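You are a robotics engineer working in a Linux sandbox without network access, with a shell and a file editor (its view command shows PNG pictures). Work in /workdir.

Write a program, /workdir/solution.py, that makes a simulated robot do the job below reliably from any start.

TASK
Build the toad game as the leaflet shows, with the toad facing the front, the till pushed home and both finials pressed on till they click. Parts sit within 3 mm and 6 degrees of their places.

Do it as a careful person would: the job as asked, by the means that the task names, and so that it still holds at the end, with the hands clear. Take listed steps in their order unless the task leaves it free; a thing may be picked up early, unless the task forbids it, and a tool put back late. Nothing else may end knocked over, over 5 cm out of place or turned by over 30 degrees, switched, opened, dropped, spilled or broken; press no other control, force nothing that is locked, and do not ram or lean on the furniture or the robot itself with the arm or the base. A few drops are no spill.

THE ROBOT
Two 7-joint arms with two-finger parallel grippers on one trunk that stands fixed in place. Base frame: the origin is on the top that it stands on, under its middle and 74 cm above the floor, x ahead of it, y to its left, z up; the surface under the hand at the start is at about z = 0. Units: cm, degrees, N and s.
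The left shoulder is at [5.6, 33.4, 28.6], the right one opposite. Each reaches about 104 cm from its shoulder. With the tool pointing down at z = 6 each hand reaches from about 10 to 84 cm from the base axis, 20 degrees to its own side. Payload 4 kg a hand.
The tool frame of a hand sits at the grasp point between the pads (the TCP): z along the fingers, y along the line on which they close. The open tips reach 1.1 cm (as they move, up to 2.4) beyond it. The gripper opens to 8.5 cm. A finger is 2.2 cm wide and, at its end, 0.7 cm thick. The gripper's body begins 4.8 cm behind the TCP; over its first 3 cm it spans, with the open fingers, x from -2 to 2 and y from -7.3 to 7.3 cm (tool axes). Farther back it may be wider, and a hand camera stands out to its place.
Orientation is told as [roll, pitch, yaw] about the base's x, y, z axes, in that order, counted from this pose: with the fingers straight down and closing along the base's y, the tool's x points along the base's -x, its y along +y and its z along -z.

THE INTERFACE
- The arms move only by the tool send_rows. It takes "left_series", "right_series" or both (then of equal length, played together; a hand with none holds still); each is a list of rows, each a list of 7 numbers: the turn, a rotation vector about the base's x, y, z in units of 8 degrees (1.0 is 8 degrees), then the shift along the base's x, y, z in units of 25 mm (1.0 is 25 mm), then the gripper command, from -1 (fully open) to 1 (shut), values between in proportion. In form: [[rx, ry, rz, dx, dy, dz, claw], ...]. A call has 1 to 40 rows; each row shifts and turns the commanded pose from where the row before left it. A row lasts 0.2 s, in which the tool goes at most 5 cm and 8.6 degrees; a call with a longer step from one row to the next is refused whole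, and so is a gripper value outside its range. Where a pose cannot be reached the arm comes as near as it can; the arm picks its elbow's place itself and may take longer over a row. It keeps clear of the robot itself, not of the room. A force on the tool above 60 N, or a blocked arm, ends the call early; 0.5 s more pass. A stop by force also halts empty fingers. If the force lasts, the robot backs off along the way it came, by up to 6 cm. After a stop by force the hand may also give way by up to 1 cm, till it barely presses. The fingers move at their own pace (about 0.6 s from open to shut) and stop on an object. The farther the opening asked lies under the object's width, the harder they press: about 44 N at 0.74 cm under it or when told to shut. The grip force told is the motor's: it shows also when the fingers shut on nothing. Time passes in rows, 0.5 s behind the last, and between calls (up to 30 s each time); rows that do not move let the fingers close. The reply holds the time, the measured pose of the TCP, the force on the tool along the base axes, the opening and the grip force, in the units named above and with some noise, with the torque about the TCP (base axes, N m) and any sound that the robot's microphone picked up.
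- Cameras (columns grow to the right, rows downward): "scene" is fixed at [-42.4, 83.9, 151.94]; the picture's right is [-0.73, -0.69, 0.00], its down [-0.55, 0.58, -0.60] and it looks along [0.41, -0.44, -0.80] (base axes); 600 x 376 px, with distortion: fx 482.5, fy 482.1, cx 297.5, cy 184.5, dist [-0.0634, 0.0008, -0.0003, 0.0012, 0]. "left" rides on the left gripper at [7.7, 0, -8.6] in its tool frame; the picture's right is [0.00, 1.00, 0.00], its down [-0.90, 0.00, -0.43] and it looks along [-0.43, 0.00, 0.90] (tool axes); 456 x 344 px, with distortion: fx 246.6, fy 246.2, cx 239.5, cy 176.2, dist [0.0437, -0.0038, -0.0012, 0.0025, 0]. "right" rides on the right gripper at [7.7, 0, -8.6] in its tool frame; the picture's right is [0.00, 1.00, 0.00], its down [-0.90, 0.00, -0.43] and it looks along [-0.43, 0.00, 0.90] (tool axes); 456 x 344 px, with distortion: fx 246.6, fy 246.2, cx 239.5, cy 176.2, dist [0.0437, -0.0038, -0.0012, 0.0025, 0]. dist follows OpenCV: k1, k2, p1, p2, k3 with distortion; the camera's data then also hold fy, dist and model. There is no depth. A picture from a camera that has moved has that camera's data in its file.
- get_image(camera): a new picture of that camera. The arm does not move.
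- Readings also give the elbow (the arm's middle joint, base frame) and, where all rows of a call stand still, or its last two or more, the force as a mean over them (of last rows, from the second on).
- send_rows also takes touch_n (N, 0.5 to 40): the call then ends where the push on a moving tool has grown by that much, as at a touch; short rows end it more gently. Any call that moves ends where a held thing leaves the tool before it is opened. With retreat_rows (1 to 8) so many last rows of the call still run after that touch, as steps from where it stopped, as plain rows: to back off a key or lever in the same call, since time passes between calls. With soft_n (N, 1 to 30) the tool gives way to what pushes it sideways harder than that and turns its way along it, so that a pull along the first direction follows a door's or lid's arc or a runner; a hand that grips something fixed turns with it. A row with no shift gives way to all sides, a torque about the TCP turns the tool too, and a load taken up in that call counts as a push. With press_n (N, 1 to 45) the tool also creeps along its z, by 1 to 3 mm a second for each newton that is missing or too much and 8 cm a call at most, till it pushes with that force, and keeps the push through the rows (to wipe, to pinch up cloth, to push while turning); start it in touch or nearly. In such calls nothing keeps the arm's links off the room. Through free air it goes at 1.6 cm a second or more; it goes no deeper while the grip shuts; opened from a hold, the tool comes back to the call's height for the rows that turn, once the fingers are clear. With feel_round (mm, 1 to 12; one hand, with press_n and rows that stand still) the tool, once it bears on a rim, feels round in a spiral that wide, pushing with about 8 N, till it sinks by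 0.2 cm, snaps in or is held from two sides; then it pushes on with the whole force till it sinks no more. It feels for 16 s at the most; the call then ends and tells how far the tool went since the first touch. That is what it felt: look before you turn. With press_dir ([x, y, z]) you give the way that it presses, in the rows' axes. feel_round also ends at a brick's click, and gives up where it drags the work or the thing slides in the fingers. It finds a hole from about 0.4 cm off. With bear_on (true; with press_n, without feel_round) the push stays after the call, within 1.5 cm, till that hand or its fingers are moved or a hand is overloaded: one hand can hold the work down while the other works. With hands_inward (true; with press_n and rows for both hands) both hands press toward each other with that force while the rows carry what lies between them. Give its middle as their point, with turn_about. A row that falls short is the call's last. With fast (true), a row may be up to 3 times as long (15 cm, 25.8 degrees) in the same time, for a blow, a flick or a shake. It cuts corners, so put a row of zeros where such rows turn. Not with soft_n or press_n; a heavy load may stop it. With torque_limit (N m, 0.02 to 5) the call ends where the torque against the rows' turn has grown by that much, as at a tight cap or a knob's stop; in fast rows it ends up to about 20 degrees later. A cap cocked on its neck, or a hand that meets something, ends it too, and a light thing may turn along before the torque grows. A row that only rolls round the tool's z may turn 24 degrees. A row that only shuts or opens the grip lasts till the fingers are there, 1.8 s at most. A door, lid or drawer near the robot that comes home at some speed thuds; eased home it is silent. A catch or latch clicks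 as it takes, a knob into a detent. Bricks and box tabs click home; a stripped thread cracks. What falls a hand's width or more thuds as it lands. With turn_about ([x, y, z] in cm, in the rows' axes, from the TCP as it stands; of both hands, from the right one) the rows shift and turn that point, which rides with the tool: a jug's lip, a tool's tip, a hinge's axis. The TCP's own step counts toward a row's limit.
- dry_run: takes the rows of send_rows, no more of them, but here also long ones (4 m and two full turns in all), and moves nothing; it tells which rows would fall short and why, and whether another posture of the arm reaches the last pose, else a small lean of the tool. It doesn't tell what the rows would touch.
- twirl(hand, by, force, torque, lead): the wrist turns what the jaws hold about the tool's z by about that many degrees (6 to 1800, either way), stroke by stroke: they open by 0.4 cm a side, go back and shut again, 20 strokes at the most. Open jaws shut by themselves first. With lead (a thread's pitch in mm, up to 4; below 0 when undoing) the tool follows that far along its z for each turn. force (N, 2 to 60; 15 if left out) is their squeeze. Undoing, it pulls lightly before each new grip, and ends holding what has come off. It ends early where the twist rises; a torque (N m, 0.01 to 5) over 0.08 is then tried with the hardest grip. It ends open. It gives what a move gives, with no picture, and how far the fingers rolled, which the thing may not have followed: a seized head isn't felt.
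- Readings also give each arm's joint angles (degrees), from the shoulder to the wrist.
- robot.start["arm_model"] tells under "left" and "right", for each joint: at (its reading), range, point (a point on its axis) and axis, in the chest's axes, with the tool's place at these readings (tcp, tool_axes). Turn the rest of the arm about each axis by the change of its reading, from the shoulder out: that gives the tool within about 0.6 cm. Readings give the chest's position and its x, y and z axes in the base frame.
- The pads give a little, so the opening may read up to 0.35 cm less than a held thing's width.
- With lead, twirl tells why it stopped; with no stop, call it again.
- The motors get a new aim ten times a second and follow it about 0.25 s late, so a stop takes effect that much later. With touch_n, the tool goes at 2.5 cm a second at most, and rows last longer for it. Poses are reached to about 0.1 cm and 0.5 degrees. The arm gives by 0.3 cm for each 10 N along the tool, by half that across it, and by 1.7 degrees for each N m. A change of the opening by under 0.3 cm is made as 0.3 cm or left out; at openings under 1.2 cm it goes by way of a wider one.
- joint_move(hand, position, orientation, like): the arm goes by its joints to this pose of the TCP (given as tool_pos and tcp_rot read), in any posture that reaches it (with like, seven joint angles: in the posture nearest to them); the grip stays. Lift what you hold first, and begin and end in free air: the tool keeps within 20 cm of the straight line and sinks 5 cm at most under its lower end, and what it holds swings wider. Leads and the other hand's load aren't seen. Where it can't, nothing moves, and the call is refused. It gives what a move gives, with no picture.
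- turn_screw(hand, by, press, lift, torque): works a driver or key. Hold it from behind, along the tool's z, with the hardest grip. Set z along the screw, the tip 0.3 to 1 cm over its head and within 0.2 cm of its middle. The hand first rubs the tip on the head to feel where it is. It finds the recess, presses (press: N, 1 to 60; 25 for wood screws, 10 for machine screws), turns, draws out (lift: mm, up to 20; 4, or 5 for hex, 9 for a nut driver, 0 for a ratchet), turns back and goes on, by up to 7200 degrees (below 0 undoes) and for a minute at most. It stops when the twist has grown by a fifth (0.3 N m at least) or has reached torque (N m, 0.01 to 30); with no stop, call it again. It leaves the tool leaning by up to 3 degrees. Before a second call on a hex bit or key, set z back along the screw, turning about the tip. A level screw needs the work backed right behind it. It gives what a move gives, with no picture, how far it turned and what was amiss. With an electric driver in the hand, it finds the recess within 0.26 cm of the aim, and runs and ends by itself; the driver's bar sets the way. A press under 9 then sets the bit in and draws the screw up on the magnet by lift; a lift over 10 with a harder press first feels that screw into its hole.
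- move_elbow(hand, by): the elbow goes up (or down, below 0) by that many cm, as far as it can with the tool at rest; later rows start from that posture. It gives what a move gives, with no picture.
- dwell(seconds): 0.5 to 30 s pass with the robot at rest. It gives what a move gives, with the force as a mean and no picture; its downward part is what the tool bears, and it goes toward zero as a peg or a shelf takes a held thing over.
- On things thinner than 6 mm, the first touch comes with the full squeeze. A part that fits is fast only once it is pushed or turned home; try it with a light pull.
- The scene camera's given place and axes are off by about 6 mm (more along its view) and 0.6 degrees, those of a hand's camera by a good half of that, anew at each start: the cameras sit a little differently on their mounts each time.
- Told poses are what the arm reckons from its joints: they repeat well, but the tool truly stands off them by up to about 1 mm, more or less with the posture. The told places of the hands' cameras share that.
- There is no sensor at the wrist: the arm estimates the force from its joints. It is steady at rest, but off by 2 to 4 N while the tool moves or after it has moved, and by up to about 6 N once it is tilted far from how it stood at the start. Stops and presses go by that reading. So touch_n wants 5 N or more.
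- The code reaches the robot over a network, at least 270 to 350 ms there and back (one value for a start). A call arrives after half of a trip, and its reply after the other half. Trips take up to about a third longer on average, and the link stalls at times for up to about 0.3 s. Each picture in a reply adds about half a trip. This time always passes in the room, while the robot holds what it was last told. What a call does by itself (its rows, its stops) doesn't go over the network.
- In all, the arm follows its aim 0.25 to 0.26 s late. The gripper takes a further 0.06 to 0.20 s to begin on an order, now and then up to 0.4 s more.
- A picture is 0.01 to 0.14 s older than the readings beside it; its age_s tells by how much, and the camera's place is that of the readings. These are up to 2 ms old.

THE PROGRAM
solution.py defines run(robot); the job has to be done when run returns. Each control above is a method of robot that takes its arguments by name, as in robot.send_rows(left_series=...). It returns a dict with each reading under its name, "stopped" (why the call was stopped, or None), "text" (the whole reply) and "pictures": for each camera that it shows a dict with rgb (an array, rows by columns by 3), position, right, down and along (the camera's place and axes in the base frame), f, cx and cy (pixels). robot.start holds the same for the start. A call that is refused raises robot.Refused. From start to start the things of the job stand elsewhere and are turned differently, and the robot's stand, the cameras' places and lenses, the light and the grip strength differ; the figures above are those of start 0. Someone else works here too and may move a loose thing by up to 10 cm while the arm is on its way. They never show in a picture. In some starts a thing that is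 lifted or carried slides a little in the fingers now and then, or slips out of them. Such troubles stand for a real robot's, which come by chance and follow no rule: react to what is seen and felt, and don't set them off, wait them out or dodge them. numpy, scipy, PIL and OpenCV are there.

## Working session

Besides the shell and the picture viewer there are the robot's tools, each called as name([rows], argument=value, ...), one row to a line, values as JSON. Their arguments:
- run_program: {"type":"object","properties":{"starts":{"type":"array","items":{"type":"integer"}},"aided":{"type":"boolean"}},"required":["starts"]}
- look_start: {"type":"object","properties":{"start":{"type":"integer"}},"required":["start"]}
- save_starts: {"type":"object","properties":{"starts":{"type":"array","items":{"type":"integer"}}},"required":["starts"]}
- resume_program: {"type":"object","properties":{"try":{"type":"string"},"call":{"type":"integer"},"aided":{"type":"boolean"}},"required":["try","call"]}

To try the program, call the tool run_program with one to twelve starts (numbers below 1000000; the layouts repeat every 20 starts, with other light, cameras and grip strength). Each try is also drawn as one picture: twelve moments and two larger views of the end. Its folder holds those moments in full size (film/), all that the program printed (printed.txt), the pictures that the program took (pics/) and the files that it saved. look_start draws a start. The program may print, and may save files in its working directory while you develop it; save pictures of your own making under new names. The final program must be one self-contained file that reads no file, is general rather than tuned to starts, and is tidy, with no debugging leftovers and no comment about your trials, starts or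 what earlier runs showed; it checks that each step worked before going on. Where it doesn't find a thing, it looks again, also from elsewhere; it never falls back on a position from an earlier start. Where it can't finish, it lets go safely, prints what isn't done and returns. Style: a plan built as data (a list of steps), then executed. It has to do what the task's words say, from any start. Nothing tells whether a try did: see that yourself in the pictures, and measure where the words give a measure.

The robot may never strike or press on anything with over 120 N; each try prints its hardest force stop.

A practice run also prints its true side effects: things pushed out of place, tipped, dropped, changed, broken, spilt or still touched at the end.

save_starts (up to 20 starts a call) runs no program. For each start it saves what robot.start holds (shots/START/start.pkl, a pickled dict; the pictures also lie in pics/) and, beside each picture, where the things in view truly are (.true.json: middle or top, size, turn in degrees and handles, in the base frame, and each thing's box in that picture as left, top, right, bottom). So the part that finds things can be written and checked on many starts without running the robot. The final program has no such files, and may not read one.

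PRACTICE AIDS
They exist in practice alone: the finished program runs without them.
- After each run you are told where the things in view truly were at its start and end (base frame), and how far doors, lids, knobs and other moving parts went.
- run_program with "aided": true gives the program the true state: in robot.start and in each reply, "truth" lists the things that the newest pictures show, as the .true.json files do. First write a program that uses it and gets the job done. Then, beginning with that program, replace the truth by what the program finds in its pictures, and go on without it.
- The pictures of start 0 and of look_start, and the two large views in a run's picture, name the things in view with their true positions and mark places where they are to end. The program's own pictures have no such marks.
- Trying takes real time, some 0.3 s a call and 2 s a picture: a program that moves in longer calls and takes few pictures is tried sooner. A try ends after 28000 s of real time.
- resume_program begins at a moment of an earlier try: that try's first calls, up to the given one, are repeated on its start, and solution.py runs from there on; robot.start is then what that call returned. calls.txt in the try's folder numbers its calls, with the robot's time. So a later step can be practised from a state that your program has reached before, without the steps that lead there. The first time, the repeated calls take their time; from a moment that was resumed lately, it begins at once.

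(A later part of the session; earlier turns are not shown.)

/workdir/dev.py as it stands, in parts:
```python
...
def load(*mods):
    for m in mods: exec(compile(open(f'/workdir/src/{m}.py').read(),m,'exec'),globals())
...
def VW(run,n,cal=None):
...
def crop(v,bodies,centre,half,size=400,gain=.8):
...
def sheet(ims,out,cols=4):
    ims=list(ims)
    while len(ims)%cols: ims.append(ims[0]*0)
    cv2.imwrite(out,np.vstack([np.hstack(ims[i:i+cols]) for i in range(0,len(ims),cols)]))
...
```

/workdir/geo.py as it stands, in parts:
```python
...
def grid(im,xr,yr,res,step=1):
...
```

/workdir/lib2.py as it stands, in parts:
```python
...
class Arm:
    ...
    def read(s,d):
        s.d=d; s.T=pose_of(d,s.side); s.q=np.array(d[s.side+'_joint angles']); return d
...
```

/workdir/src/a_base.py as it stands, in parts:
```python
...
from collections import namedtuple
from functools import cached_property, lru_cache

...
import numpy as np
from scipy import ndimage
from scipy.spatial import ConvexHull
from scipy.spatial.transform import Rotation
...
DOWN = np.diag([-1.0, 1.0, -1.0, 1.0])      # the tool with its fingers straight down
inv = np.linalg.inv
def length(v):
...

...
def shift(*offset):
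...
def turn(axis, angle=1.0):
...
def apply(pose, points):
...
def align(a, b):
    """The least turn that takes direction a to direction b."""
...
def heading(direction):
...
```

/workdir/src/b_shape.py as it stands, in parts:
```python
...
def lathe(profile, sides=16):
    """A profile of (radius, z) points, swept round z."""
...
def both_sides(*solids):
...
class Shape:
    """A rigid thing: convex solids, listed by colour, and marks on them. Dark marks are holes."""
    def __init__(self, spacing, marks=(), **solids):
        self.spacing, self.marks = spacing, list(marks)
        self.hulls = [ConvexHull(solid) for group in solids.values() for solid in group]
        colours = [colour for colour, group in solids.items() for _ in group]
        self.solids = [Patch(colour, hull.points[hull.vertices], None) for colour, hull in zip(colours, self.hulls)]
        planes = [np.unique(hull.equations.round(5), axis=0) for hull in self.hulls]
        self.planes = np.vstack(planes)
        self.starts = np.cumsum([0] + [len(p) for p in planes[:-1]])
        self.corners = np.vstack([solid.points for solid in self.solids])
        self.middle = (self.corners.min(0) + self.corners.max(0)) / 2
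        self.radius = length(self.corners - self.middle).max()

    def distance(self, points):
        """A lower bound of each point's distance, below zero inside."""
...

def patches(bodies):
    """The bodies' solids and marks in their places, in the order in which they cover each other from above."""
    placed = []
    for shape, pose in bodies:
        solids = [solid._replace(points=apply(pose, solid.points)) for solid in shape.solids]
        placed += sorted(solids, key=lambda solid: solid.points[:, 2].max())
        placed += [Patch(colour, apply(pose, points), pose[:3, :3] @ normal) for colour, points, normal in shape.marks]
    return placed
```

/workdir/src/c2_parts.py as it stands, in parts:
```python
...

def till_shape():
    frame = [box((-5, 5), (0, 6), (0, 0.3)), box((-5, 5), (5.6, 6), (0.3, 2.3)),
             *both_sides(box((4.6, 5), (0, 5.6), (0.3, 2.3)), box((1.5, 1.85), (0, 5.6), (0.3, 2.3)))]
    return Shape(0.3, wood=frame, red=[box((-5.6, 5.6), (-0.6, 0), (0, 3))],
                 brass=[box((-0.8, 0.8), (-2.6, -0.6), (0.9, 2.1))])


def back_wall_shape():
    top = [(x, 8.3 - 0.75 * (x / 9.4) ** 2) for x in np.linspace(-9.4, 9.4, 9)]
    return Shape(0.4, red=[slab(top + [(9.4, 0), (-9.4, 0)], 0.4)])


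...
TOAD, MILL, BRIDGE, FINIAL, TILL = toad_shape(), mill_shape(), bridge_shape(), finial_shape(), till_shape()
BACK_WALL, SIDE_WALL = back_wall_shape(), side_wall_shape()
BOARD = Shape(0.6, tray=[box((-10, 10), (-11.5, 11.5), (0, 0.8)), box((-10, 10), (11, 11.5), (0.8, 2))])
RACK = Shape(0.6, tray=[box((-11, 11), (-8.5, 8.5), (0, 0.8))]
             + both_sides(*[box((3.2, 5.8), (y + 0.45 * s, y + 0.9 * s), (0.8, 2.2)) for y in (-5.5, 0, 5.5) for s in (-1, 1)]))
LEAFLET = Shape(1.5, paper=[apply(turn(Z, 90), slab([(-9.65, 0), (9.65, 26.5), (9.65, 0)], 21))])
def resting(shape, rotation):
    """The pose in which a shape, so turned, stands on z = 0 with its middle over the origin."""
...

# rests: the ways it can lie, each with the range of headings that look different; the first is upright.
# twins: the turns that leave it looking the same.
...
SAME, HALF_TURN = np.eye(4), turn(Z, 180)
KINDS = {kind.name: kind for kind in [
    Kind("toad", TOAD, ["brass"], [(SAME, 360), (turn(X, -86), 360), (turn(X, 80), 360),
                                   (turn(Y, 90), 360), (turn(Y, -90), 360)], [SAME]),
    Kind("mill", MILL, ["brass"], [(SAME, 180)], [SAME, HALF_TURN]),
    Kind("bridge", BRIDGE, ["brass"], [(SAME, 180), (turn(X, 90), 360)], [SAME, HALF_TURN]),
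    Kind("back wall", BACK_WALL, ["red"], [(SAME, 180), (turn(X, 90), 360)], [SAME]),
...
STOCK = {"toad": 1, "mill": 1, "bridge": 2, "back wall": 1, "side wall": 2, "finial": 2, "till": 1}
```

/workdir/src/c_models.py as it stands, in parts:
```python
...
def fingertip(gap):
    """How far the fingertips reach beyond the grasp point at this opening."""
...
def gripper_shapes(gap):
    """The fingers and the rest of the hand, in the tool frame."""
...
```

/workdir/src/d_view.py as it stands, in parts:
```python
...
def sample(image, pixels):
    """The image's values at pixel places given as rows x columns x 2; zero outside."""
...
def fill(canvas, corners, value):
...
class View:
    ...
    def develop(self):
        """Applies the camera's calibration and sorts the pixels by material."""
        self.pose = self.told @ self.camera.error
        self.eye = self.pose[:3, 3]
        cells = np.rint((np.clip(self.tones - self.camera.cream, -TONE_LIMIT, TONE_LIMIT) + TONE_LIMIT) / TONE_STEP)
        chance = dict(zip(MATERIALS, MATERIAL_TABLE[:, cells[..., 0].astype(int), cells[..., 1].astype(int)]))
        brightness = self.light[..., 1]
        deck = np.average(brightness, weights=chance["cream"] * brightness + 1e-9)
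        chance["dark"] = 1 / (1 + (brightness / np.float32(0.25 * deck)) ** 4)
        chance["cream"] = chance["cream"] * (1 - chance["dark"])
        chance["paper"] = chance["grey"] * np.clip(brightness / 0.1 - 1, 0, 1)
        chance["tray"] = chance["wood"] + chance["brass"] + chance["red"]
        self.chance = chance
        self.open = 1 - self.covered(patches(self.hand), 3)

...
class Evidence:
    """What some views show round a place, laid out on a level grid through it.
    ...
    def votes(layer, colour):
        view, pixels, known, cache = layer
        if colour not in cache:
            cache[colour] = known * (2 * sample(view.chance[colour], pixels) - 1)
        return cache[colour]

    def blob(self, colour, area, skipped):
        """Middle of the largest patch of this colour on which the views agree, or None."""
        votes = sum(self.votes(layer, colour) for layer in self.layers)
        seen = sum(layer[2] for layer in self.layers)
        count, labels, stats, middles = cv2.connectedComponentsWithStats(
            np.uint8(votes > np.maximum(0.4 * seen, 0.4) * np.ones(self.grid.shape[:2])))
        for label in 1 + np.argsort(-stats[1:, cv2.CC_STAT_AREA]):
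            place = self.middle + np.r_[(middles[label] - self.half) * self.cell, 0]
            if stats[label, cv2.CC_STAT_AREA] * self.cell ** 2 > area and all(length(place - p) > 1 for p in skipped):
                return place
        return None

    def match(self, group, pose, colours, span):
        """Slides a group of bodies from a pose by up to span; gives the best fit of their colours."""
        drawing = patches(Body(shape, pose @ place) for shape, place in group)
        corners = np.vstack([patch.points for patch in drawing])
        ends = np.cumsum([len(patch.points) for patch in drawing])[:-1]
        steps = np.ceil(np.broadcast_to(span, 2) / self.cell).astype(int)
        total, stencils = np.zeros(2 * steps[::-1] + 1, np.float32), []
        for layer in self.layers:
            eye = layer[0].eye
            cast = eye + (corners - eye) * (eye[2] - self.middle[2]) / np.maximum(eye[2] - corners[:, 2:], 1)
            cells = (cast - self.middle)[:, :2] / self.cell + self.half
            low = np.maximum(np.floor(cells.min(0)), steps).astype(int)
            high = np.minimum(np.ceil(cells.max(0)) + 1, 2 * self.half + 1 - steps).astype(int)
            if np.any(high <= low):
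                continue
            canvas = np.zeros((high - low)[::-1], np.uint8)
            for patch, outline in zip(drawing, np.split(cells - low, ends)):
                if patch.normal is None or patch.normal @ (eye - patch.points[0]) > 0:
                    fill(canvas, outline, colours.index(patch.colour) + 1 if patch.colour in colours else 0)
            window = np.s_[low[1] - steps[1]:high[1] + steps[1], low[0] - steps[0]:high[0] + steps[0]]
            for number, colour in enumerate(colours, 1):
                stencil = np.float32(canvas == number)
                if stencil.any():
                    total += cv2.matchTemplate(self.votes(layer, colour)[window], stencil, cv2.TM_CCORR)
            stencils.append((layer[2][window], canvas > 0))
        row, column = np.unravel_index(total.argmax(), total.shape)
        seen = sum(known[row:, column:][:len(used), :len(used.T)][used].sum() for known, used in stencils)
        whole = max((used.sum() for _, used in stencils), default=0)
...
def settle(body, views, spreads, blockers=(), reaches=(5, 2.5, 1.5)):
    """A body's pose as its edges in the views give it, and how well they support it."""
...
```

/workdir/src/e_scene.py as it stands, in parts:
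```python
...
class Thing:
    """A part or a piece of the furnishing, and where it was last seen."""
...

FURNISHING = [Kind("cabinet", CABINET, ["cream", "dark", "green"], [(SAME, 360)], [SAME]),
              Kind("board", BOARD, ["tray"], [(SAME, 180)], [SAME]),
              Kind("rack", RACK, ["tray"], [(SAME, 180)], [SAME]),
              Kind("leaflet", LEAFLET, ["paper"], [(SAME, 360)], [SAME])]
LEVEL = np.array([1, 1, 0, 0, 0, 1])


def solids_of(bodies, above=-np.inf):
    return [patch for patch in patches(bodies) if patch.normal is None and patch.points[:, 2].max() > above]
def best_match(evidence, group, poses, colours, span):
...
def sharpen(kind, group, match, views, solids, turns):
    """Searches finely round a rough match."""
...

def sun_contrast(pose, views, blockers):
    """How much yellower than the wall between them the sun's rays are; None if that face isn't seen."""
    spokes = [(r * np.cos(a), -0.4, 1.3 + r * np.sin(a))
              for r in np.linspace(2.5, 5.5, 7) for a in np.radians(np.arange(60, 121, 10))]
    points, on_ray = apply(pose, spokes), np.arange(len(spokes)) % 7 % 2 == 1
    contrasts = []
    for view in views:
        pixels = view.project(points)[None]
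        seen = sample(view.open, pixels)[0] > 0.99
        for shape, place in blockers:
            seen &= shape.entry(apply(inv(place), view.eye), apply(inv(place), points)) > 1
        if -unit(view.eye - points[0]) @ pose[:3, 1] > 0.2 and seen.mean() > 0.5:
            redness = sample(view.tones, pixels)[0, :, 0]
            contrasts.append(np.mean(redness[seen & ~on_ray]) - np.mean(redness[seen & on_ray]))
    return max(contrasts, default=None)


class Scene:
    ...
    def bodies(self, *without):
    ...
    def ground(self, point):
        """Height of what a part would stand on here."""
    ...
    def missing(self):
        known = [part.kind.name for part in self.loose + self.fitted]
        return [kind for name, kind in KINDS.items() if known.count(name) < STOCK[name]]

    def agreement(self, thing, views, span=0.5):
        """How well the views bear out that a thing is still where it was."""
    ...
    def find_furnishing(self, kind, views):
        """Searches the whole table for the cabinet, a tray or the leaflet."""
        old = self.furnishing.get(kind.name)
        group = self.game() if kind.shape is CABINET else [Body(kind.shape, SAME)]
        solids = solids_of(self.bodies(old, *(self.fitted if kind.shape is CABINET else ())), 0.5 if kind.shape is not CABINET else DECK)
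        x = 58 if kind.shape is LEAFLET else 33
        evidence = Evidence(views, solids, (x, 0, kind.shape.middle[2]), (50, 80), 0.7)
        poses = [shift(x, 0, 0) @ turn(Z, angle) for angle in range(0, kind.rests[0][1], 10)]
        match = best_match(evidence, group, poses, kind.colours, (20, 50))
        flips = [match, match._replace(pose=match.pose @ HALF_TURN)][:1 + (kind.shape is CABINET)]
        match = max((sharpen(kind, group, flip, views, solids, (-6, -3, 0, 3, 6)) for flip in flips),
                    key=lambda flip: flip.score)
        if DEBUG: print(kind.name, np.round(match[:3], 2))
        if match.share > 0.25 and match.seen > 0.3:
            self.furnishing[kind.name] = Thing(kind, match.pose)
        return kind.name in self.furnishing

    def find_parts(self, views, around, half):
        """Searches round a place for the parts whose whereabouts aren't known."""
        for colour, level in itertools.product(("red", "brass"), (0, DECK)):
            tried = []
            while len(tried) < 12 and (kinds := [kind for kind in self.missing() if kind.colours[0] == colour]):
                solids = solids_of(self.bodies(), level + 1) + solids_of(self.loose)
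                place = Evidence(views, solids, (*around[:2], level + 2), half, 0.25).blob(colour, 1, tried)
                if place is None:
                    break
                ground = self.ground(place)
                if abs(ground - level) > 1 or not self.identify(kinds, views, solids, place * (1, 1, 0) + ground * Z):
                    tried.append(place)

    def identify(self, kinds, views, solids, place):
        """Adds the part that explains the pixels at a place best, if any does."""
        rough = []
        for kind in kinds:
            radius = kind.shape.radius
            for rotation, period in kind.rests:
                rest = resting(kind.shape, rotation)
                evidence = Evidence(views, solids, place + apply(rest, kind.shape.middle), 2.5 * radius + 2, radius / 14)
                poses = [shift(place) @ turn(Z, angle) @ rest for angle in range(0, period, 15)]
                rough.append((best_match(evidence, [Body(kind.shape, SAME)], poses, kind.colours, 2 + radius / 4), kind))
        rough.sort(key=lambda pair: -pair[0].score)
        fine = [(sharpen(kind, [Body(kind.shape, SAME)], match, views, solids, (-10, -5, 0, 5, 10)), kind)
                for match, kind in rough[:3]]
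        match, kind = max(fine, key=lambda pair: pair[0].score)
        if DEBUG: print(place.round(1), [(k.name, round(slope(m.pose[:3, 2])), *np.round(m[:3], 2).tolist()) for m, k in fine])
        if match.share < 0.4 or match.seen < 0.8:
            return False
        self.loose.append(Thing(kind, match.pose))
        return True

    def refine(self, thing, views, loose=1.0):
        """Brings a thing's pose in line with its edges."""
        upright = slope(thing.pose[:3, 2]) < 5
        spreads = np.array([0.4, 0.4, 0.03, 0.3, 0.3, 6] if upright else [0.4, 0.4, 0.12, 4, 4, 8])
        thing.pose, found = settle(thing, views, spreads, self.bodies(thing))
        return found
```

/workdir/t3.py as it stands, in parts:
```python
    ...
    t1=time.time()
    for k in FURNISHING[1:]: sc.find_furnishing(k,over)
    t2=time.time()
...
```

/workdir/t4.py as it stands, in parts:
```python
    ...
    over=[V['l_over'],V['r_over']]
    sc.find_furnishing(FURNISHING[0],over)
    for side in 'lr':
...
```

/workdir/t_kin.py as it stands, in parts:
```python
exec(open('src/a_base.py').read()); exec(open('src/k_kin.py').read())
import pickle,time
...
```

View /workdir/tmp/a.png

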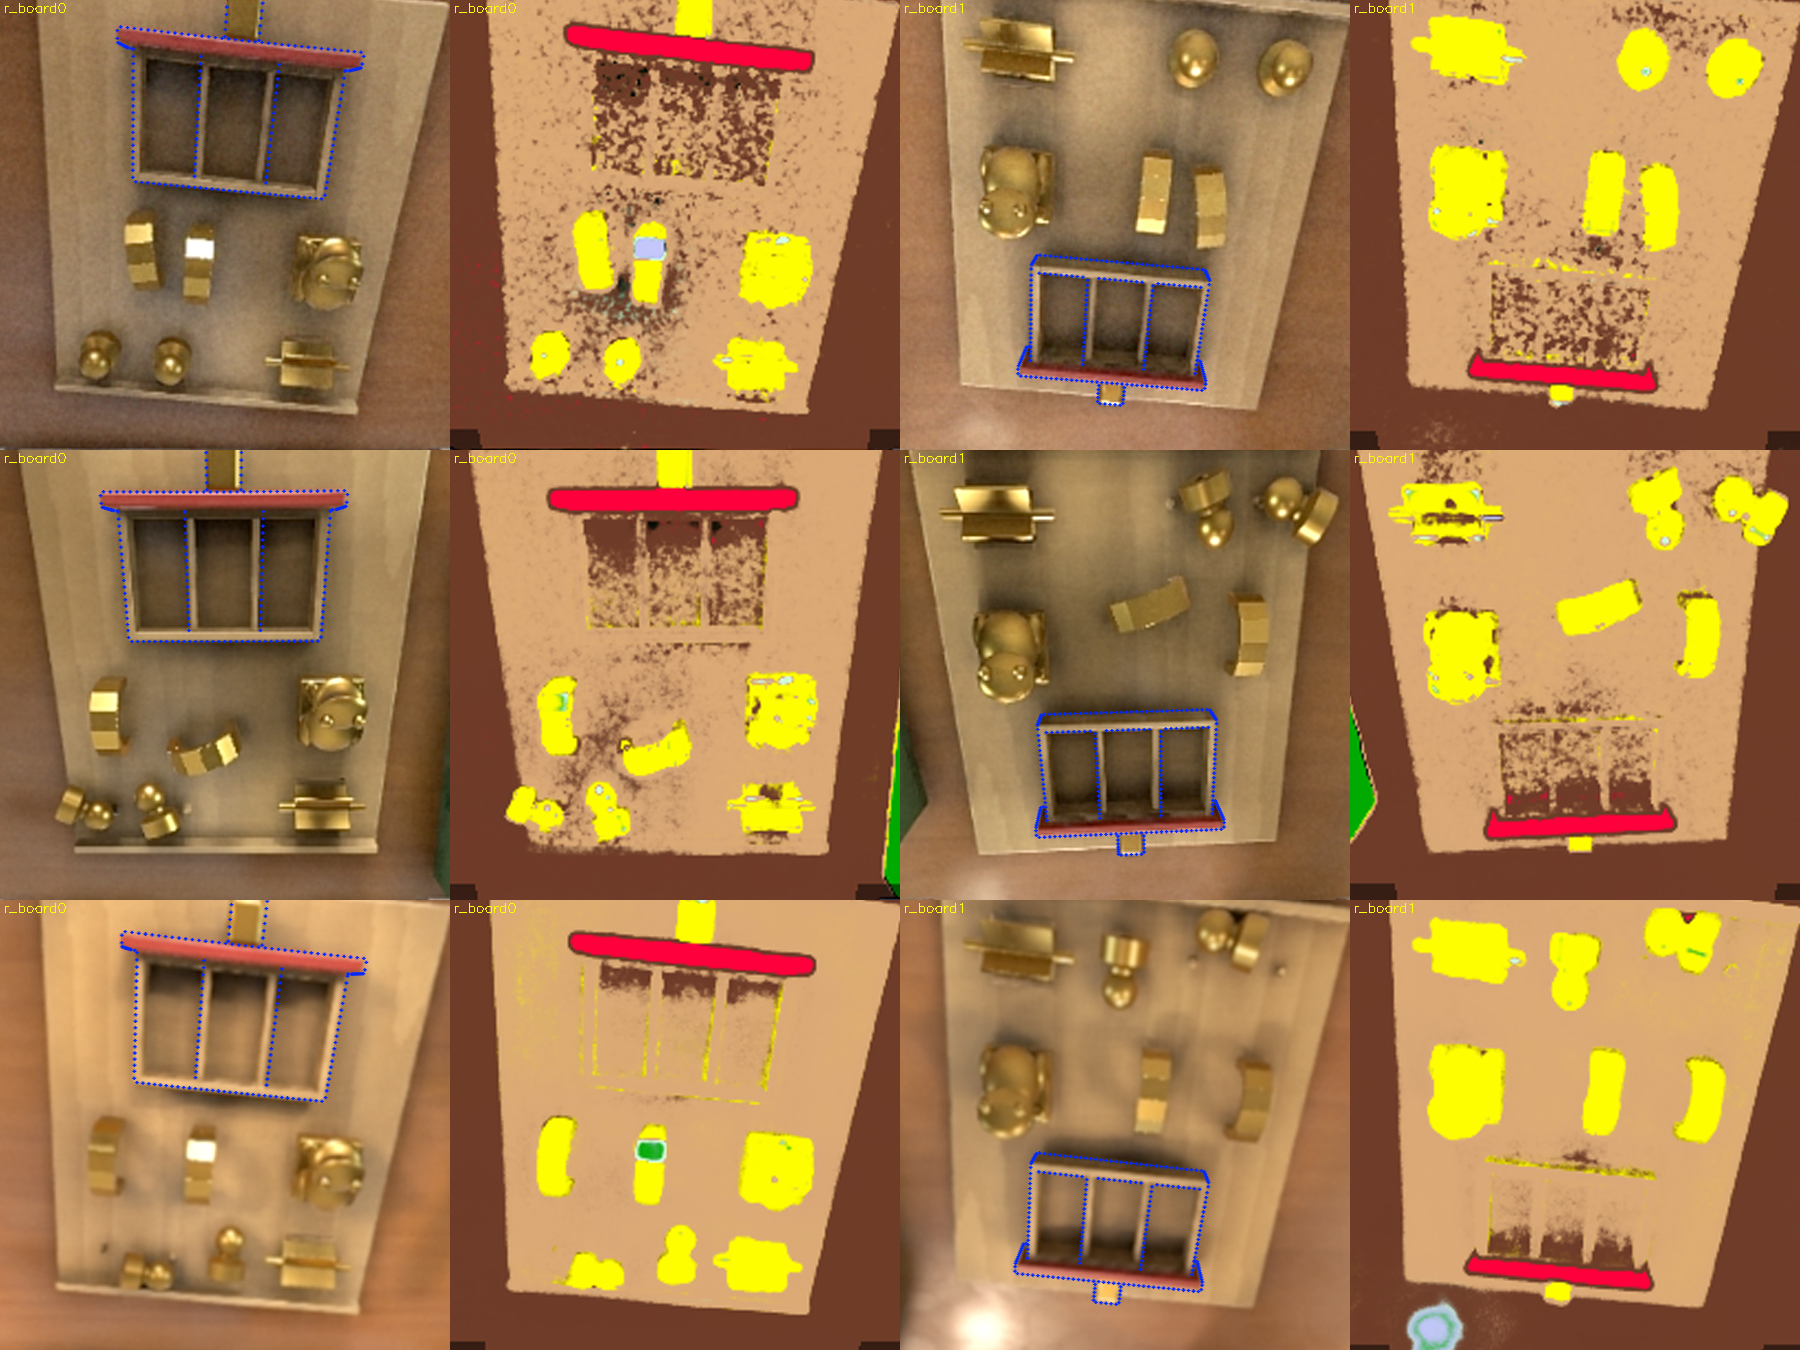

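```bash
cd /workdir; python - <<'E'
import re
p='src/d_view.py'; s=open(p).read()
s=s.replace('''        chance["tray"] = chance["wood"] + chance["brass"] + chance["red"]
''','''        chance["tray"] = chance["wood"] + chance["brass"] + chance["red"]
        chance["brass"] = np.maximum(chance["brass"], 0.45 * np.clip(10 * self.light[..., 0] - 7.5, 0, 1))
''')
s=s.replace('''known * (2 * sample(view.chance[colour], pixels) - 1)''','''known * (1.75 * sample(view.chance[colour], pixels) - 0.75)''')
s=s.replace('''            canvas = np.zeros((high - low)[::-1], np.uint8)
            for patch, outline in zip(drawing, np.split(cells - low, ends)):
                if patch.normal is None or patch.normal @ (eye - patch.points[0]) > 0:
                    fill(canvas, outline, colours.index(patch.colour) + 1 if patch.colour in colours else 0)
''','''            canvas = np.zeros(3 * (high - low)[::-1], np.uint8)
            for patch, corners_here in zip(drawing, np.split(3 * (cells - low) + 1, ends)):
                if patch.normal is None or patch.normal @ (eye - patch.points[0]) > 0:
                    fill(canvas, corners_here, colours.index(patch.colour) + 1 if patch.colour in colours else 0)
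            canvas = canvas[1::3, 1::3]
''')
a=s.index('    def blob('); b=s.index('    def match(')
s=s[:a]+'''    def blobs(self, colour, area):
        """Middles of the patches of this colour on which the views agree, the largest first."""
        votes = sum(self.votes(layer, colour) for layer in self.layers)
        seen = sum(layer[2] for layer in self.layers)
        _, _, stats, middles = cv2.connectedComponentsWithStats(
            np.uint8(votes > np.maximum(0.4 * seen, 0.4) * np.ones(self.grid.shape[:2])))
        areas = stats[:, cv2.CC_STAT_AREA] * self.cell ** 2
        return [self.middle + np.r_[(middles[label] - self.half) * self.cell, 0]
                for label in 1 + np.argsort(-areas[1:]) if areas[label] > area]

'''+s[b:]
open(p,'w').write(s)

p='src/c2_parts.py'; s=open(p).read()
a=s.index('def till_shape'); b=s.index('def back_wall_shape')
s=s[:a]+'''def till_shape():
    frame = [box((-5, 5), (0, 6), (0, 0.3)), box((-5, 5), (5.6, 6), (0.3, 2.3)), box((-5, 5), (-0.58, 0.4), (0.02, 2.3)),
             *both_sides(box((4.6, 5), (0.4, 5.6), (0.3, 2.3)), box((1.5, 1.85), (0.4, 5.6), (0.3, 2.3)))]
    plate = [box((-5.6, 5.6), (-0.6, 0), (2.3, 3)), *both_sides(box((5, 5.6), (-0.6, 0), (0, 2.3)))]
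    return Shape(0.3, wood=frame, red=plate, brass=[box((-0.8, 0.8), (-2.6, -0.58), (0.9, 2.1))])


'''+s[b:]
open(p,'w').write(s)

p='src/e_scene.py'; s=open(p).read()
a=s.index('    def find_parts'); b=s.index('    def refine')
s=s[:a]+'''    def find_parts(self, views, around, half):
        """Searches round a place for the parts whose whereabouts aren't known."""
        for colour in "red", "brass":
            while (wanted := [kind for kind in self.missing() if kind.colours[0] == colour]):
                places = self.spots(views, colour, around, half)[:len(wanted) + 4]
                kinds = {kind.name: kind for kind in wanted}.values()
                fits = [{kind.name: identify(kind, views, *place) for kind in kinds} for place in places]
                scores = np.array([[fit[kind.name].score for kind in wanted] for fit in fits]).reshape(-1, len(wanted))
                count = len(self.loose)
                for row, column in sorted(zip(*linear_sum_assignment(-scores)), key=lambda pair: -scores[pair]):
                    part = Thing(wanted[column], fits[row][wanted[column].name].pose)
                    if DEBUG: print(places[row][1].round(1), part.kind.name, {k: np.round(m[:3], 2).tolist() for k, m in fits[row].items()})
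                    if scores[row, column] > 0.75 * scores[row].max() and self.borne_out(part, views):
                        self.loose.append(part)
                if len(self.loose) == count:
                    break

    def spots(self, views, colour, around, half):
        """Places with pixels of a colour that nothing known explains, each with the solids that may hide it."""
        found = []
        for level in 0, DECK:
            solids = solids_of(self.bodies(), level + 1) + solids_of(self.loose)
            for place in Evidence(views, solids, (*around[:2], level + 2), half, 0.25).blobs(colour, 1):
                if abs(self.ground(place) - level) < 1:
                    found.append((solids, np.r_[place[:2], self.ground(place)]))
        return found

    def borne_out(self, thing, views):
        match = self.agreement(thing, views)
        return match.share > 0.45 and match.seen > 0.5

'''+s[b:]
s=s.replace('''def sun_contrast(''','''def identify(kind, views, solids, place):
    """The way in which a part of this kind, resting near a place, explains the pixels best."""
    group, radius, rough = [Body(kind.shape, SAME)], kind.shape.radius, []
    for rotation, period in kind.rests:
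        rest = resting(kind.shape, rotation)
        evidence = Evidence(views, solids, place + apply(rest, kind.shape.middle), 2.5 * radius + 2, radius / 12)
        poses = [shift(place) @ turn(Z, angle) @ rest for angle in range(0, period, 15)]
        rough.append(best_match(evidence, group, poses, kind.colours, 2 + radius / 4))
    return sharpen(kind, group, max(rough, key=lambda match: match.score), views, solids, (-10, -5, 0, 5, 10))


def sun_contrast(''')
s=s.replace('''        return [kind for name, kind in KINDS.items() if known.count(name) < STOCK[name]]''','''        return [kind for name, kind in KINDS.items() for _ in range(STOCK[name] - known.count(name))]''')
open(p,'w').write(s)
p='src/a_base.py'; s=open(p).read()
s=s.replace('from scipy import ndimage\n','from scipy.optimize import linear_sum_assignment\n')
open(p,'w').write(s)
E
grep -n ndimage src/*.py; time python t3.py 6,9,12 1
```

```text
cabinet [442.73   0.54   1.72]
board [433.28   0.72   1.27]
rack [231.03   0.63   0.96]
leaflet [1.31281e+03 7.00000e-01 7.30000e-01]
[ 27.  -22.1   0.8] till {'back wall': [-21.76, -0.61, 1.27], 'side wall': [-12.18, -0.54, 1.54], 'till': [25.72, 0.7, 2.12]}
[ 38.  -16.9   0.8] toad {'toad': [36.47, 0.77, 2.94], 'mill': [26.84, 0.87, 2.82], 'bridge': [20.55, 0.9, 2.79], 'finial': [20.26, 0.97, 2.91]}
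[ 44.2 -17.5   0.8] mill {'toad': [17.06, 0.35, 2.75], 'mill': [27.76, 0.83, 2.7], 'bridge': [18.92, 0.76, 2.55], 'finial': [20.55, 0.95, 2.83]}
[ 36.8 -27.3   0.8] bridge {'toad': [13.3, 0.28, 2.87], 'mill': [14.89, 0.49, 2.97], 'bridge': [17.98, 0.8, 2.86], 'finial': [15.02, 0.75, 2.85]}
[ 38.5 -24.3   0.8] bridge {'toad': [12.68, 0.27, 2.88], 'mill': [14.93, 0.49, 2.97], 'bridge': [17.94, 0.8, 2.86], 'finial': [15.03, 0.75, 2.85]}
[ 43.3 -30.4   0.8] finial {'toad': [-3.72, -0.06, 2.66], 'mill': [5.13, 0.17, 2.92], 'bridge': [4.12, 0.18, 2.79], 'finial': [13.21, 0.75, 2.65]}
[ 43.7 -25.9   0.8] finial {'toad': [-2.83, -0.04, 2.73], 'mill': [4.8, 0.16, 2.87], 'bridge': [3.99, 0.18, 2.8], 'finial': [12.36, 0.74, 2.63]}
[ 38.5 -24.3   0.8] bridge {'bridge': [11.5, 0.56, 2.94]}
[34.4 29.1  0.8] back wall {'back wall': [110.84, 0.68, 1.56], 'side wall': [48.34, 0.9, 1.26]}
[33.7 35.5  0.8] side wall {'back wall': [108.51, 0.66, 1.59], 'side wall': [63.11, 0.64, 1.66]}
[32.6 23.2  0.8] side wall {'back wall': [15.35, 0.15, 1.27], 'side wall': [34.39, 0.62, 1.84]}
[34.4 29.1  0.8] side wall {'side wall': [48.34, 0.9, 1.26]}
start 6 [1.3 0.3 4.5 2.7]
   till       d [-0.02 -0.08 -0.03] yaw   -95.7 true -95.0 tilt 0.0 0 0.48 [0.81 2.24]
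   toad       d [ 0.01 -0.11 -0.02] yaw   -96.1 true -95.0 tilt 0.1 0 0.42 [0.77 2.93]
   mill       d [-0.02 -0.06 -0.02] yaw    84.2 true -95.0 tilt 0.1 45 0.65 [0.84 2.7 ]
   bridge     d [ 0.01 -0.08 -0.01] yaw     5.9 true -175.0 tilt 0.2 0 0.81 [0.79 2.86]
   finial     d [-0.09 -0.06  0.02] yaw     3.7 true -95.0 tilt 0.1 0 0.83 [0.76 2.66]
   finial     d [-0.04 -0.09  0.02] yaw    -7.5 true -95.0 tilt 0.0 0 0.8 [0.74 2.63]
   bridge     d [-0.19 -0.09 -0.  ] yaw    -5.2 true -5.0 tilt 0.1 0 0.78 [0.55 2.9 ]
   back wall  d [-0.09  0.03 -0.07] yaw     0.0 true 0.0 tilt 0.3 0 0.87 [0.7  1.57]
   side wall  d [-0.04 -0.02 -0.04] yaw     0.1 true 0.0 tilt 0.2 0 1.02 [0.62 1.82]
   side wall  d [-0.05 -0.04 -0.04] yaw     0.4 true 0.0 tilt 0.2 0 0.96 [0.9  1.22]
[np.float64(0.71), np.float64(0.76)]
   cabinet    d [-0.05 -0.08  0.  ] yaw   177.6 true 178.0 tilt 0.0 0
   board      d [ 0.17 -0.11 -0.09] yaw    84.5 true -95.0 tilt 0.2 0
   rack       d [-0.11  0.06 -0.06] yaw     0.1 true -90.0 tilt 0.1 0
   leaflet    d [ 0.19  0.07 -0.05] yaw   -90.5 true -91.0 tilt 0.1 0
[np.float32(1.0764654), None]
cabinet [660.02   0.74   1.92]
board [385.28   0.76   1.06]
rack [232.51   0.62   0.97]
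leaflet [1.26252e+03 6.50000e-01 8.40000e-01]
[ 20.8 -22.1   0.8] till {'back wall': [-16.69, -0.57, 1.14], 'side wall': [-11.42, -0.52, 1.2], 'till': [29.69, 0.75, 2.41]}
[ 31.3 -15.9   0.8] toad {'toad': [31.54, 0.69, 2.88], 'mill': [25.08, 0.82, 2.86], 'bridge': [19.34, 0.86, 2.69], 'finial': [18.46, 0.92, 2.77]}
[ 33.5 -23.1   0.8] bridge {'toad': [4.04, 0.09, 2.77], 'mill': [13.18, 0.43, 2.73], 'bridge': [18.12, 0.81, 2.65], 'finial': [12.68, 0.63, 2.84]}
[ 31.7 -28.9   0.8] bridge {'toad': [1.75, 0.04, 2.84], 'mill': [12.33, 0.39, 2.91], 'bridge': [16.3, 0.69, 2.77], 'finial': [12.51, 0.64, 2.86]}
[ 37.8 -26.3   0.8] finial {'toad': [1.98, 0.03, 2.61], 'mill': [9.83, 0.31, 2.76], 'bridge': [9.37, 0.39, 2.58], 'finial': [15.22, 0.77, 2.73]}
[ 38.1 -15.8   0.8] mill {'toad': [4.94, 0.11, 2.66], 'mill': [14.59, 0.46, 2.64], 'bridge': [11.37, 0.47, 2.45], 'finial': [12.69, 0.65, 2.77]}
[ 37.6 -30.8   0.8] finial {'toad': [1.35, 0.02, 2.62], 'mill': [6.61, 0.2, 2.68], 'bridge': [5.87, 0.25, 2.68], 'finial': [13.95, 0.7, 2.79]}
[29.1 29.2  0.8] back wall {'back wall': [120.18, 0.75, 1.54], 'side wall': [50.82, 0.94, 1.27]}
[28.7 35.3  0.8] side wall {'back wall': [118.1, 0.73, 1.56], 'side wall': [71.81, 0.8, 1.56]}
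[29.3 23.4  0.8] side wall {'back wall': [10.61, 0.1, 1.51], 'side wall': [41.83, 0.75, 1.87]}
[29.1 29.2  0.8] side wall {'side wall': [50.82, 0.94, 1.27]}
start 9 [1.4 0.4 4.5 1.6]
   till       d [ 0.1  -0.04 -0.01] yaw   -89.9 true -90.0 tilt 0.0 0 0.38 [0.68 2.48]
   toad       d [-0.04 -0.02 -0.02] yaw   -87.2 true -90.0 tilt 0.0 0 0.41 [0.68 2.9 ]
   bridge     d [-0.05 -0.03  0.  ] yaw   109.1 true 108.0 tilt 0.1 0 0.74 [0.81 2.63]
   bridge     d [-0.01 -0.06 -0.  ] yaw    -0.6 true 0.0 tilt 0.1 0 0.72 [0.69 2.75]
   finial     d [ 0.02 -0.01 -0.18] yaw   -68.0 true -159.0 tilt 98.8 101 0.61 [0.77 2.7 ]
   mill       d [ 0.01 -0.04 -0.03] yaw    90.2 true -90.0 tilt 0.1 45 0.5 [0.44 2.62]
   finial     d [ 0.   -0.1  -0.16] yaw   154.0 true 55.0 tilt 95.3 94 0.72 [0.71 2.89]
   back wall  d [-0.1   0.1  -0.06] yaw     0.1 true 0.0 tilt 0.5 0 0.9 [0.76 1.52]
   side wall  d [-0.11  0.08 -0.02] yaw    -0.0 true 0.0 tilt 0.1 0 0.86 [0.76 1.87]
   side wall  d [-0.09  0.07 -0.01] yaw     0.2 true 0.0 tilt 0.1 0 0.98 [0.93 1.28]
[np.float64(0.78), np.float64(0.85)]
   cabinet    d [-0.02 -0.02  0.  ] yaw     4.6 true 5.0 tilt 0.0 0
   board      d [ 0.16 -0.03 -0.1 ] yaw    90.0 true -90.0 tilt 0.2 0
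   rack       d [-0.17  0.12 -0.06] yaw     0.2 true -90.0 tilt 0.3 0
   leaflet    d [ 0.21  0.18 -0.04] yaw   -88.9 true -89.0 tilt 0.2 0
[np.float32(0.8510152), None]
cabinet [371.58   0.72   1.13]
board [439.32   0.9    1.02]
rack [285.59   0.7    1.06]
leaflet [1.27843e+03 6.70000e-01 8.40000e-01]
[ 21.1 -26.5   0.8] till {'back wall': [-20.34, -0.58, 1.02], 'side wall': [-10.19, -0.49, 0.97], 'till': [25.47, 0.66, 2.21]}
[ 32.  -21.4   0.8] toad {'toad': [40.13, 0.86, 2.84], 'mill': [27.67, 0.92, 2.7], 'bridge': [21.07, 0.93, 2.62], 'finial': [20.21, 0.99, 2.83]}
[ 38.3 -22.    0.8] mill {'toad': [20.57, 0.43, 2.63], 'mill': [30.11, 0.92, 2.58], 'bridge': [20.15, 0.83, 2.42], 'finial': [20.76, 0.98, 2.75]}
[ 31.3 -34.1   0.8] bridge {'toad': [6.17, 0.13, 2.87], 'mill': [16.27, 0.52, 2.94], 'bridge': [20.55, 0.86, 2.91], 'finial': [15.58, 0.77, 2.78]}
[ 37.6 -27.    0.8] finial {'toad': [15.26, 0.24, 2.59], 'mill': [13.66, 0.47, 2.81], 'bridge': [11.37, 0.52, 2.59], 'finial': [17.77, 0.89, 2.69]}
[ 38.8 -32.3   0.8] finial {'toad': [0.34, 0.01, 2.64], 'mill': [12.62, 0.39, 2.65], 'bridge': [8.32, 0.34, 2.57], 'finial': [17.64, 0.9, 2.7]}
[ 32.5 -28.8   0.8] bridge {'toad': [2.49, 0.04, 2.89], 'mill': [10.77, 0.37, 2.94], 'bridge': [14.27, 0.68, 2.95], 'finial': [11.24, 0.56, 2.76]}
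[21.3 30.5  0.8] back wall {'back wall': [106.28, 0.71, 1.44], 'side wall': [50.4, 0.63, 1.37]}
[25.8 29.9  0.8] side wall {'back wall': [105.74, 0.7, 1.44], 'side wall': [56.43, 0.65, 1.46]}
[31.2 30.6  0.8] side wall {'back wall': [105.99, 0.7, 1.44], 'side wall': [53.35, 0.66, 1.39]}
[29.3 24.2  0.8] side wall {'side wall': [46.25, 0.85, 1.27]}
[30.  18.1  0.8] side wall {'side wall': [34.5, 0.56, 2.04]}
start 12 [1.3 0.4 4.9 3.6]
   till       d [ 0.06 -0.05 -0.03] yaw   -95.6 true -96.0 tilt 0.0 0 0.51 [0.75 2.25]
   toad       d [ 0.04  0.04 -0.01] yaw   -95.4 true -96.0 tilt 0.1 0 0.45 [0.85 2.86]
   mill       d [ 0.01  0.03 -0.  ] yaw    85.7 true -96.0 tilt 0.0 45 0.6 [0.92 2.6 ]
   bridge     d [ 0.05  0.03 -0.  ] yaw   174.2 true -6.0 tilt 0.0 0 0.88 [0.86 2.89]
   finial     d [-0.02  0.02  0.09] yaw   -98.0 true 132.0 tilt 102.5 101 0.72 [0.88 2.7 ]
   finial     d [-0.01  0.02 -0.01] yaw   164.1 true -11.0 tilt 98.1 101 0.64 [0.91 2.75]
   bridge     d [-0.05 -0.    0.  ] yaw    -4.8 true -6.0 tilt 0.1 0 0.72 [0.68 2.94]
   back wall  d [ 0.07  0.18 -0.08] yaw    -0.1 true 0.0 tilt 0.3 0 0.98 [0.71 1.43]
   side wall  d [ 0.07  0.11 -0.03] yaw    -0.1 true 0.0 tilt 0.2 0 0.91 [0.85 1.26]
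   side wall  d [ 0.08  0.12 -0.02] yaw     0.0 true 0.0 tilt 0.4 0 0.94 [0.55 2.08]
[np.float64(0.84), np.float64(0.82)]
   cabinet    d [-0.04  0.08  0.  ] yaw   -91.9 true -92.0 tilt 0.0 0
   board      d [ 0.16  0.   -0.07] yaw    84.4 true -96.0 tilt 0.2 0
   rack       d [29.03 24.22  1.06] yaw     0.0 true 0 tilt 0.3 0
   leaflet    d [ 0.28  0.   -0.04] yaw   -92.1 true -92.0 tilt 0.2 0
[np.float32(1.0427017), None]
real	0m30.178s
user	0m31.559s
sys	0m0.498s
```

```bash
cd /workdir; python - <<'E'
p='src/e_scene.py'; s=open(p).read()
a=s.index('    def find_parts'); b=s.index('    def spots')
s=s[:a]+'''    def find_parts(self, views, around, half):
        """Searches round a place for the parts whose whereabouts aren't known, the best fits first."""
        for colour in "red", "brass":
            count = None
            while count != len(self.loose) and (wanted := [kind for kind in self.missing() if kind.colours[0] == colour]):
                count, spots = len(self.loose), self.spots(views, colour, around, half)[:2 * len(wanted) + 3]
                fits = [(identify(kind, views, *spot), kind, number) for number, spot in enumerate(spots) for kind in wanted]
                used = set()
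                for match, kind, number in sorted(fits, key=lambda fit: -fit[0].score):
                    if number not in used and kind in self.missing() and match.share > 0.25:
                        used.add(number)
                        again = self.agreement(Thing(kind, match.pose), views)
                        if again.score > 0.6 * match.score and again.seen > 0.5:
                            self.loose.append(Thing(kind, again.pose))

'''+s[b:]
a=s.index('    def borne_out'); b=s.index('    def refine')
s=s[:a]+s[b:]
s=s.replace('''        return [kind for name, kind in KINDS.items() for _ in range(STOCK[name] - known.count(name))]''','''        return [kind for name, kind in KINDS.items() if known.count(name) < kind.count]''')
s=s.replace('''        if DEBUG: print(kind.name, np.round(match[:3], 2))\n''','')
s=s.replace('''        solids = solids_of(self.bodies(old, *(self.fitted if kind.shape is CABINET else ())), 0.5 if kind.shape is not CABINET else DECK)
''','''        solids = solids_of(self.bodies(old, *self.fitted), DECK) if kind.shape is CABINET else solids_of(self.bodies(old))
''')
s=s.replace('''            self.furnishing[kind.name] = Thing(kind, match.pose)
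        return kind.name in self.furnishing
''','''            rim_near = kind.shape is BOARD and match.pose[0, 1] < 0
            self.furnishing[kind.name] = Thing(kind, match.pose @ HALF_TURN if rim_near else match.pose)
            return True
        return False
''')
s=s.replace('''FURNISHING = [Kind("cabinet", CABINET, ["cream", "dark", "green"], [(SAME, 360)], [SAME]),
              Kind("board", BOARD, ["tray"], [(SAME, 180)], [SAME]),
              Kind("rack", RACK, ["tray"], [(SAME, 180)], [SAME]),
              Kind("leaflet", LEAFLET, ["paper"], [(SAME, 360)], [SAME])]
LEVEL = np.array([1, 1, 0, 0, 0, 1])


''','')
s=s.replace('''    def refine(self, thing, views, loose=1.0):''','''    def refine(self, thing, views):''')
s=s.replace('''        thing.pose, found = settle(thing, views, spreads, self.bodies(thing))
''','''        thing.pose, found = settle(thing, views, spreads, self.bodies(thing))
        if thing.shape is FINIAL and not upright:
            thing.pose = thing.pose @ turn(Z, heading(thing.pose[2]) - 90)
''')
open(p,'w').write(s)

p='src/c2_parts.py'; s=open(p).read()
a=s.index('# rests: the ways')
s=s[:a]+'''Grip = namedtuple("Grip", "tool width effort")


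def grips(pinch, across, width, bite, leans=(0,), effort=0.0):
    """Tool poses in a part's frame. The pads close on the pinch point; their tips pass it by the bite."""
    tools = [shift(pinch) @ turn(across, lean) @ align(Y, across) @ DOWN @ turn(Z, roll)
             for lean in leans for roll in (0, 180)]
    return [Grip(tool @ shift(0, 0, bite - fingertip(width)), width, effort) for tool in tools]


SAME, HALF_TURN = np.eye(4), turn(Z, 180)
ANY_LEAN = range(-120, 121, 15)


@dataclass(eq=False)
class Kind:
    name: str
    shape: Shape
    colours: list                       # the colours by which it is found
    rests: tuple = ((SAME, 360),)       # the ways it can lie, upright first, each with its range of headings
    grips: tuple = ()
    twins: tuple = (SAME,)              # the turns that leave it the same
    count: int = 1
    steady: float = 0                   # the tilt from which it rocks back upright


FURNISHING = {kind.name: kind for kind in [
    Kind("cabinet", CABINET, ["cream", "dark", "green"]), Kind("board", BOARD, ["tray"], [(SAME, 180)]),
    Kind("rack", RACK, ["tray"], [(SAME, 180)]), Kind("leaflet", LEAFLET, ["paper"])]}
KINDS = {kind.name: kind for kind in [
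    Kind("toad", TOAD, ["brass"], steady=10,
         rests=[(turn(*tilt), 360) for tilt in ((X, 0), (X, -86), (X, 80), (Y, 90), (Y, -90))],
         grips=grips((0, 0, 1.4), X, 3.6, 0.55, ANY_LEAN)),
    Kind("mill", MILL, ["brass"], [(SAME, 180)], grips((0, 0, 0), X, 5.4, 0.6, (0, -15, 15)), [SAME, HALF_TURN]),
    Kind("bridge", BRIDGE, ["brass"], [(SAME, 180), (turn(X, 90), 360)], twins=[SAME, HALF_TURN], count=2,
         grips=grips((0, 0, 3.4), Y, 1.4, 1.0, (0, -15, 15)) + grips((0, 0, 3.4), Y, 1.4, 0.3, effort=1.5)
         + grips((0, 0, 1.3), X, 4.2, 0.4, ANY_LEAN, effort=2)),
    Kind("back wall", BACK_WALL, ["red"], [(SAME, 180), (turn(X, 90), 360)],
         grips((0, 0, 4), Y, 0.8, 1.2) + grips((0, 0, 6), Y, 0.8, 1.0, (0, -15, 15), effort=1)),
    Kind("side wall", SIDE_WALL, ["red"], [(SAME, 360), (turn(X, 90), 360), (turn(X, -90), 360)], count=2,
         grips=grips((0.7, 0, 3.6), Y, 0.8, 1.1) + grips((1, 0, 4.6), Y, 0.8, 0.8, (0, -15, 15), effort=1)),
    Kind("finial", FINIAL, ["brass"], [(SAME, 1), (turn(X, 101), 360)], count=2, steady=20,
         twins=[turn(Z, angle) for angle in range(0, 360, 30)],
         grips=grips((0, 0, 0.65), X, 2.4, 0.45) + grips((0, 0, 0.8), X, 2.4, 0.4, range(-100, -50, 6), effort=1)),
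    Kind("till", TILL, ["red", "brass"], grips=grips((0, -1.95, 1.5), X, 1.6, 0.65, (0, 8, 16, 24)))]}
'''
open(p,'w').write(s)
p='src/a_base.py'; s=open(p).read()
s=s.replace('from scipy.optimize import linear_sum_assignment\n','').replace('from functools','from dataclasses import dataclass\nfrom functools')
open(p,'w').write(s)
p='src/b_shape.py'; s=open(p).read()
s=s.replace('''        self.middle = (self.corners.min(0) + self.corners.max(0)) / 2
''','''        self.low, self.high = self.corners.min(0), self.corners.max(0)
        self.middle = (self.low + self.high) / 2
''')
s=s.replace('''def patches(bodies):''','''def clearance(movers, obstacles, enough):
    """How far some bodies stay from others; it isn't worked out beyond what is enough."""
    least = enough
    for shape, pose in movers:
        middle = apply(pose, shape.middle)
        for other, place in obstacles:
            if length(apply(place, other.middle) - middle) < shape.radius + other.radius + enough:
                points = apply(inv(place) @ pose, shape.skin)
                points = points[np.all((points > other.low - enough) & (points < other.high + enough), axis=1)]
                least = min(least, other.distance(points).min()) if len(points) else least
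    return least


def lowest(shape, pose):
    return apply(pose, shape.corners)[:, 2].min()


def patches(bodies):''')
open(p,'w').write(s)
E
sed -i 's/FURNISHING\[0\]/FURNISHING["cabinet"]/; s/FURNISHING\[1:\]/list(FURNISHING.values())[1:]/' t3.py t4.py
python t3.py 6,9,12 | grep -v "cabinet\|rack\|leaflet" ; python - <<'E'
import pickle,numpy as np
from dev import *
s=pickle.load(open('/workdir/shots/0/start.pkl','rb'))
for k in ('left','right'): print({a:np.round(b,2).tolist() for a,b in s['arm_model'][k].items()})
print([len(x.skin) for x in gripper_shapes(3.0)],[(k,len(v.shape.skin),len(v.shape.planes)) for k,v in KINDS.items()])
E
```

```text
start 6 [1.  0.3 3.9 1.8]
   till       d [-0.01 -0.08 -0.03] yaw   -95.6 true -95.0 tilt 0.0 0 0.48 [0.75 2.48]
   toad       d [ 0.01 -0.11 -0.02] yaw   -96.1 true -95.0 tilt 0.1 0 0.42 [0.77 2.93]
   mill       d [-0.02 -0.06 -0.02] yaw    84.2 true -95.0 tilt 0.1 45 0.65 [0.84 2.7 ]
   bridge     d [ 0.01 -0.08 -0.01] yaw     5.9 true -175.0 tilt 0.2 0 0.81 [0.79 2.86]
   finial     d [-0.09 -0.06  0.02] yaw     3.7 true -95.0 tilt 0.1 0 0.83 [0.76 2.66]
   finial     d [-0.04 -0.09  0.02] yaw    -7.5 true -95.0 tilt 0.0 0 0.8 [0.74 2.63]
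   bridge     d [-0.19 -0.09 -0.  ] yaw    -5.2 true -5.0 tilt 0.1 0 0.78 [0.55 2.9 ]
   back wall  d [-0.09  0.03 -0.07] yaw     0.0 true 0.0 tilt 0.3 0 0.87 [0.7  1.57]
   side wall  d [-0.04 -0.02 -0.04] yaw     0.1 true 0.0 tilt 0.2 0 1.02 [0.62 1.82]
   side wall  d [-0.05 -0.04 -0.04] yaw     0.4 true 0.0 tilt 0.2 0 0.96 [0.9  1.22]
[np.float64(0.76), np.float64(0.71)]
   board      d [-0.18 -0.07 -0.13] yaw   -95.5 true -95.0 tilt 0.1 0
[np.float32(1.0764654), None]
start 9 [1.  0.3 3.6 1.7]
   till       d [ 0.1  -0.04 -0.01] yaw   -89.9 true -90.0 tilt 0.0 0 0.39 [0.64 2.69]
   toad       d [-0.04 -0.02 -0.02] yaw   -87.2 true -90.0 tilt 0.0 0 0.41 [0.68 2.9 ]
   bridge     d [-0.05 -0.03  0.  ] yaw   109.1 true 108.0 tilt 0.1 0 0.74 [0.81 2.63]
   bridge     d [-0.01 -0.06 -0.  ] yaw    -0.6 true 0.0 tilt 0.1 0 0.72 [0.69 2.75]
   finial     d [ 0.02 -0.01 -0.18] yaw   -67.9 true -159.0 tilt 98.8 101 0.61 [0.77 2.7 ]
   mill       d [ 0.01 -0.04 -0.03] yaw    90.2 true -90.0 tilt 0.1 45 0.5 [0.44 2.62]
   finial     d [ 0.   -0.1  -0.16] yaw   154.1 true 55.0 tilt 95.3 94 0.72 [0.71 2.89]
   back wall  d [-0.1   0.1  -0.06] yaw     0.1 true 0.0 tilt 0.5 0 0.9 [0.76 1.52]
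   side wall  d [-0.11  0.08 -0.02] yaw    -0.0 true 0.0 tilt 0.1 0 0.86 [0.76 1.87]
   side wall  d [-0.09  0.07 -0.01] yaw     0.2 true 0.0 tilt 0.1 0 0.98 [0.93 1.28]
[np.float64(0.85), np.float64(0.78)]
   board      d [-0.22 -0.02 -0.11] yaw   -90.0 true -90.0 tilt 0.2 0
[np.float32(0.8510152), None]
start 12 [1.2 0.4 3.9 2.6]
   till       d [ 0.06 -0.05 -0.03] yaw   -95.6 true -96.0 tilt 0.0 0 0.51 [0.72 2.5 ]
   toad       d [ 0.04  0.04 -0.01] yaw   -95.4 true -96.0 tilt 0.1 0 0.45 [0.85 2.86]
   mill       d [ 0.01  0.03 -0.  ] yaw    85.7 true -96.0 tilt 0.0 45 0.6 [0.92 2.6 ]
   bridge     d [ 0.05  0.03 -0.  ] yaw   174.2 true -6.0 tilt 0.0 0 0.88 [0.86 2.89]
   finial     d [-0.02  0.02  0.09] yaw   -98.1 true 132.0 tilt 102.5 101 0.72 [0.88 2.7 ]
   finial     d [-0.02  0.03 -0.02] yaw   164.1 true -11.0 tilt 98.2 101 0.65 [0.94 2.51]
   bridge     d [-0.05 -0.    0.  ] yaw    -4.8 true -6.0 tilt 0.1 0 0.72 [0.68 2.94]
   back wall  d [ 0.07  0.18 -0.08] yaw    -0.1 true 0.0 tilt 0.3 0 0.98 [0.71 1.43]
   side wall  d [ 0.07  0.11 -0.03] yaw    -0.1 true 0.0 tilt 0.2 0 0.91 [0.85 1.26]
   side wall  d [ 0.08  0.12 -0.02] yaw     0.0 true 0.0 tilt 0.4 0 0.94 [0.55 2.08]
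[np.float64(0.82), np.float64(0.84)]
   board      d [-0.03  0.02 -0.1 ] yaw   -95.6 true -96.0 tilt 0.2 0
[np.float32(1.0427017), None]Traceback (most recent call last):
  File "<stdin>", line 4, in <module>
    return _wrapfunc(a, 'round', decimals=decimals, out=out)
    return _wrapit(obj, method, *args, **kwds)
    result = getattr(arr, method)(*args, **kwds)
numpy._core._exceptions._UFuncOutputCastingError: Cannot cast ufunc 'multiply' output from dtype('float64') to dtype('bool') with casting rule 'same_kind'
```

```bash
cd /workdir; python - <<'E'
from dev import *
ims=[]
for n in ('r_mast0','r_mast1'):
    v=VW('runs/006_start12',n)
    P=Shape(.5,black=[lathe([(4.5,0),(4.5,8)],24)]); A=Shape(.5,black=[lathe([(6,0),(6,12)],24)])
    ims.append(crop(v,[(P,np.eye(4)),(A,shift(5.6,-33.4,0))],apply(v.pose,(0,0,30)),28,800))
sheet(ims,'tmp/a.png',2)
E
```

```text
(no output)
```

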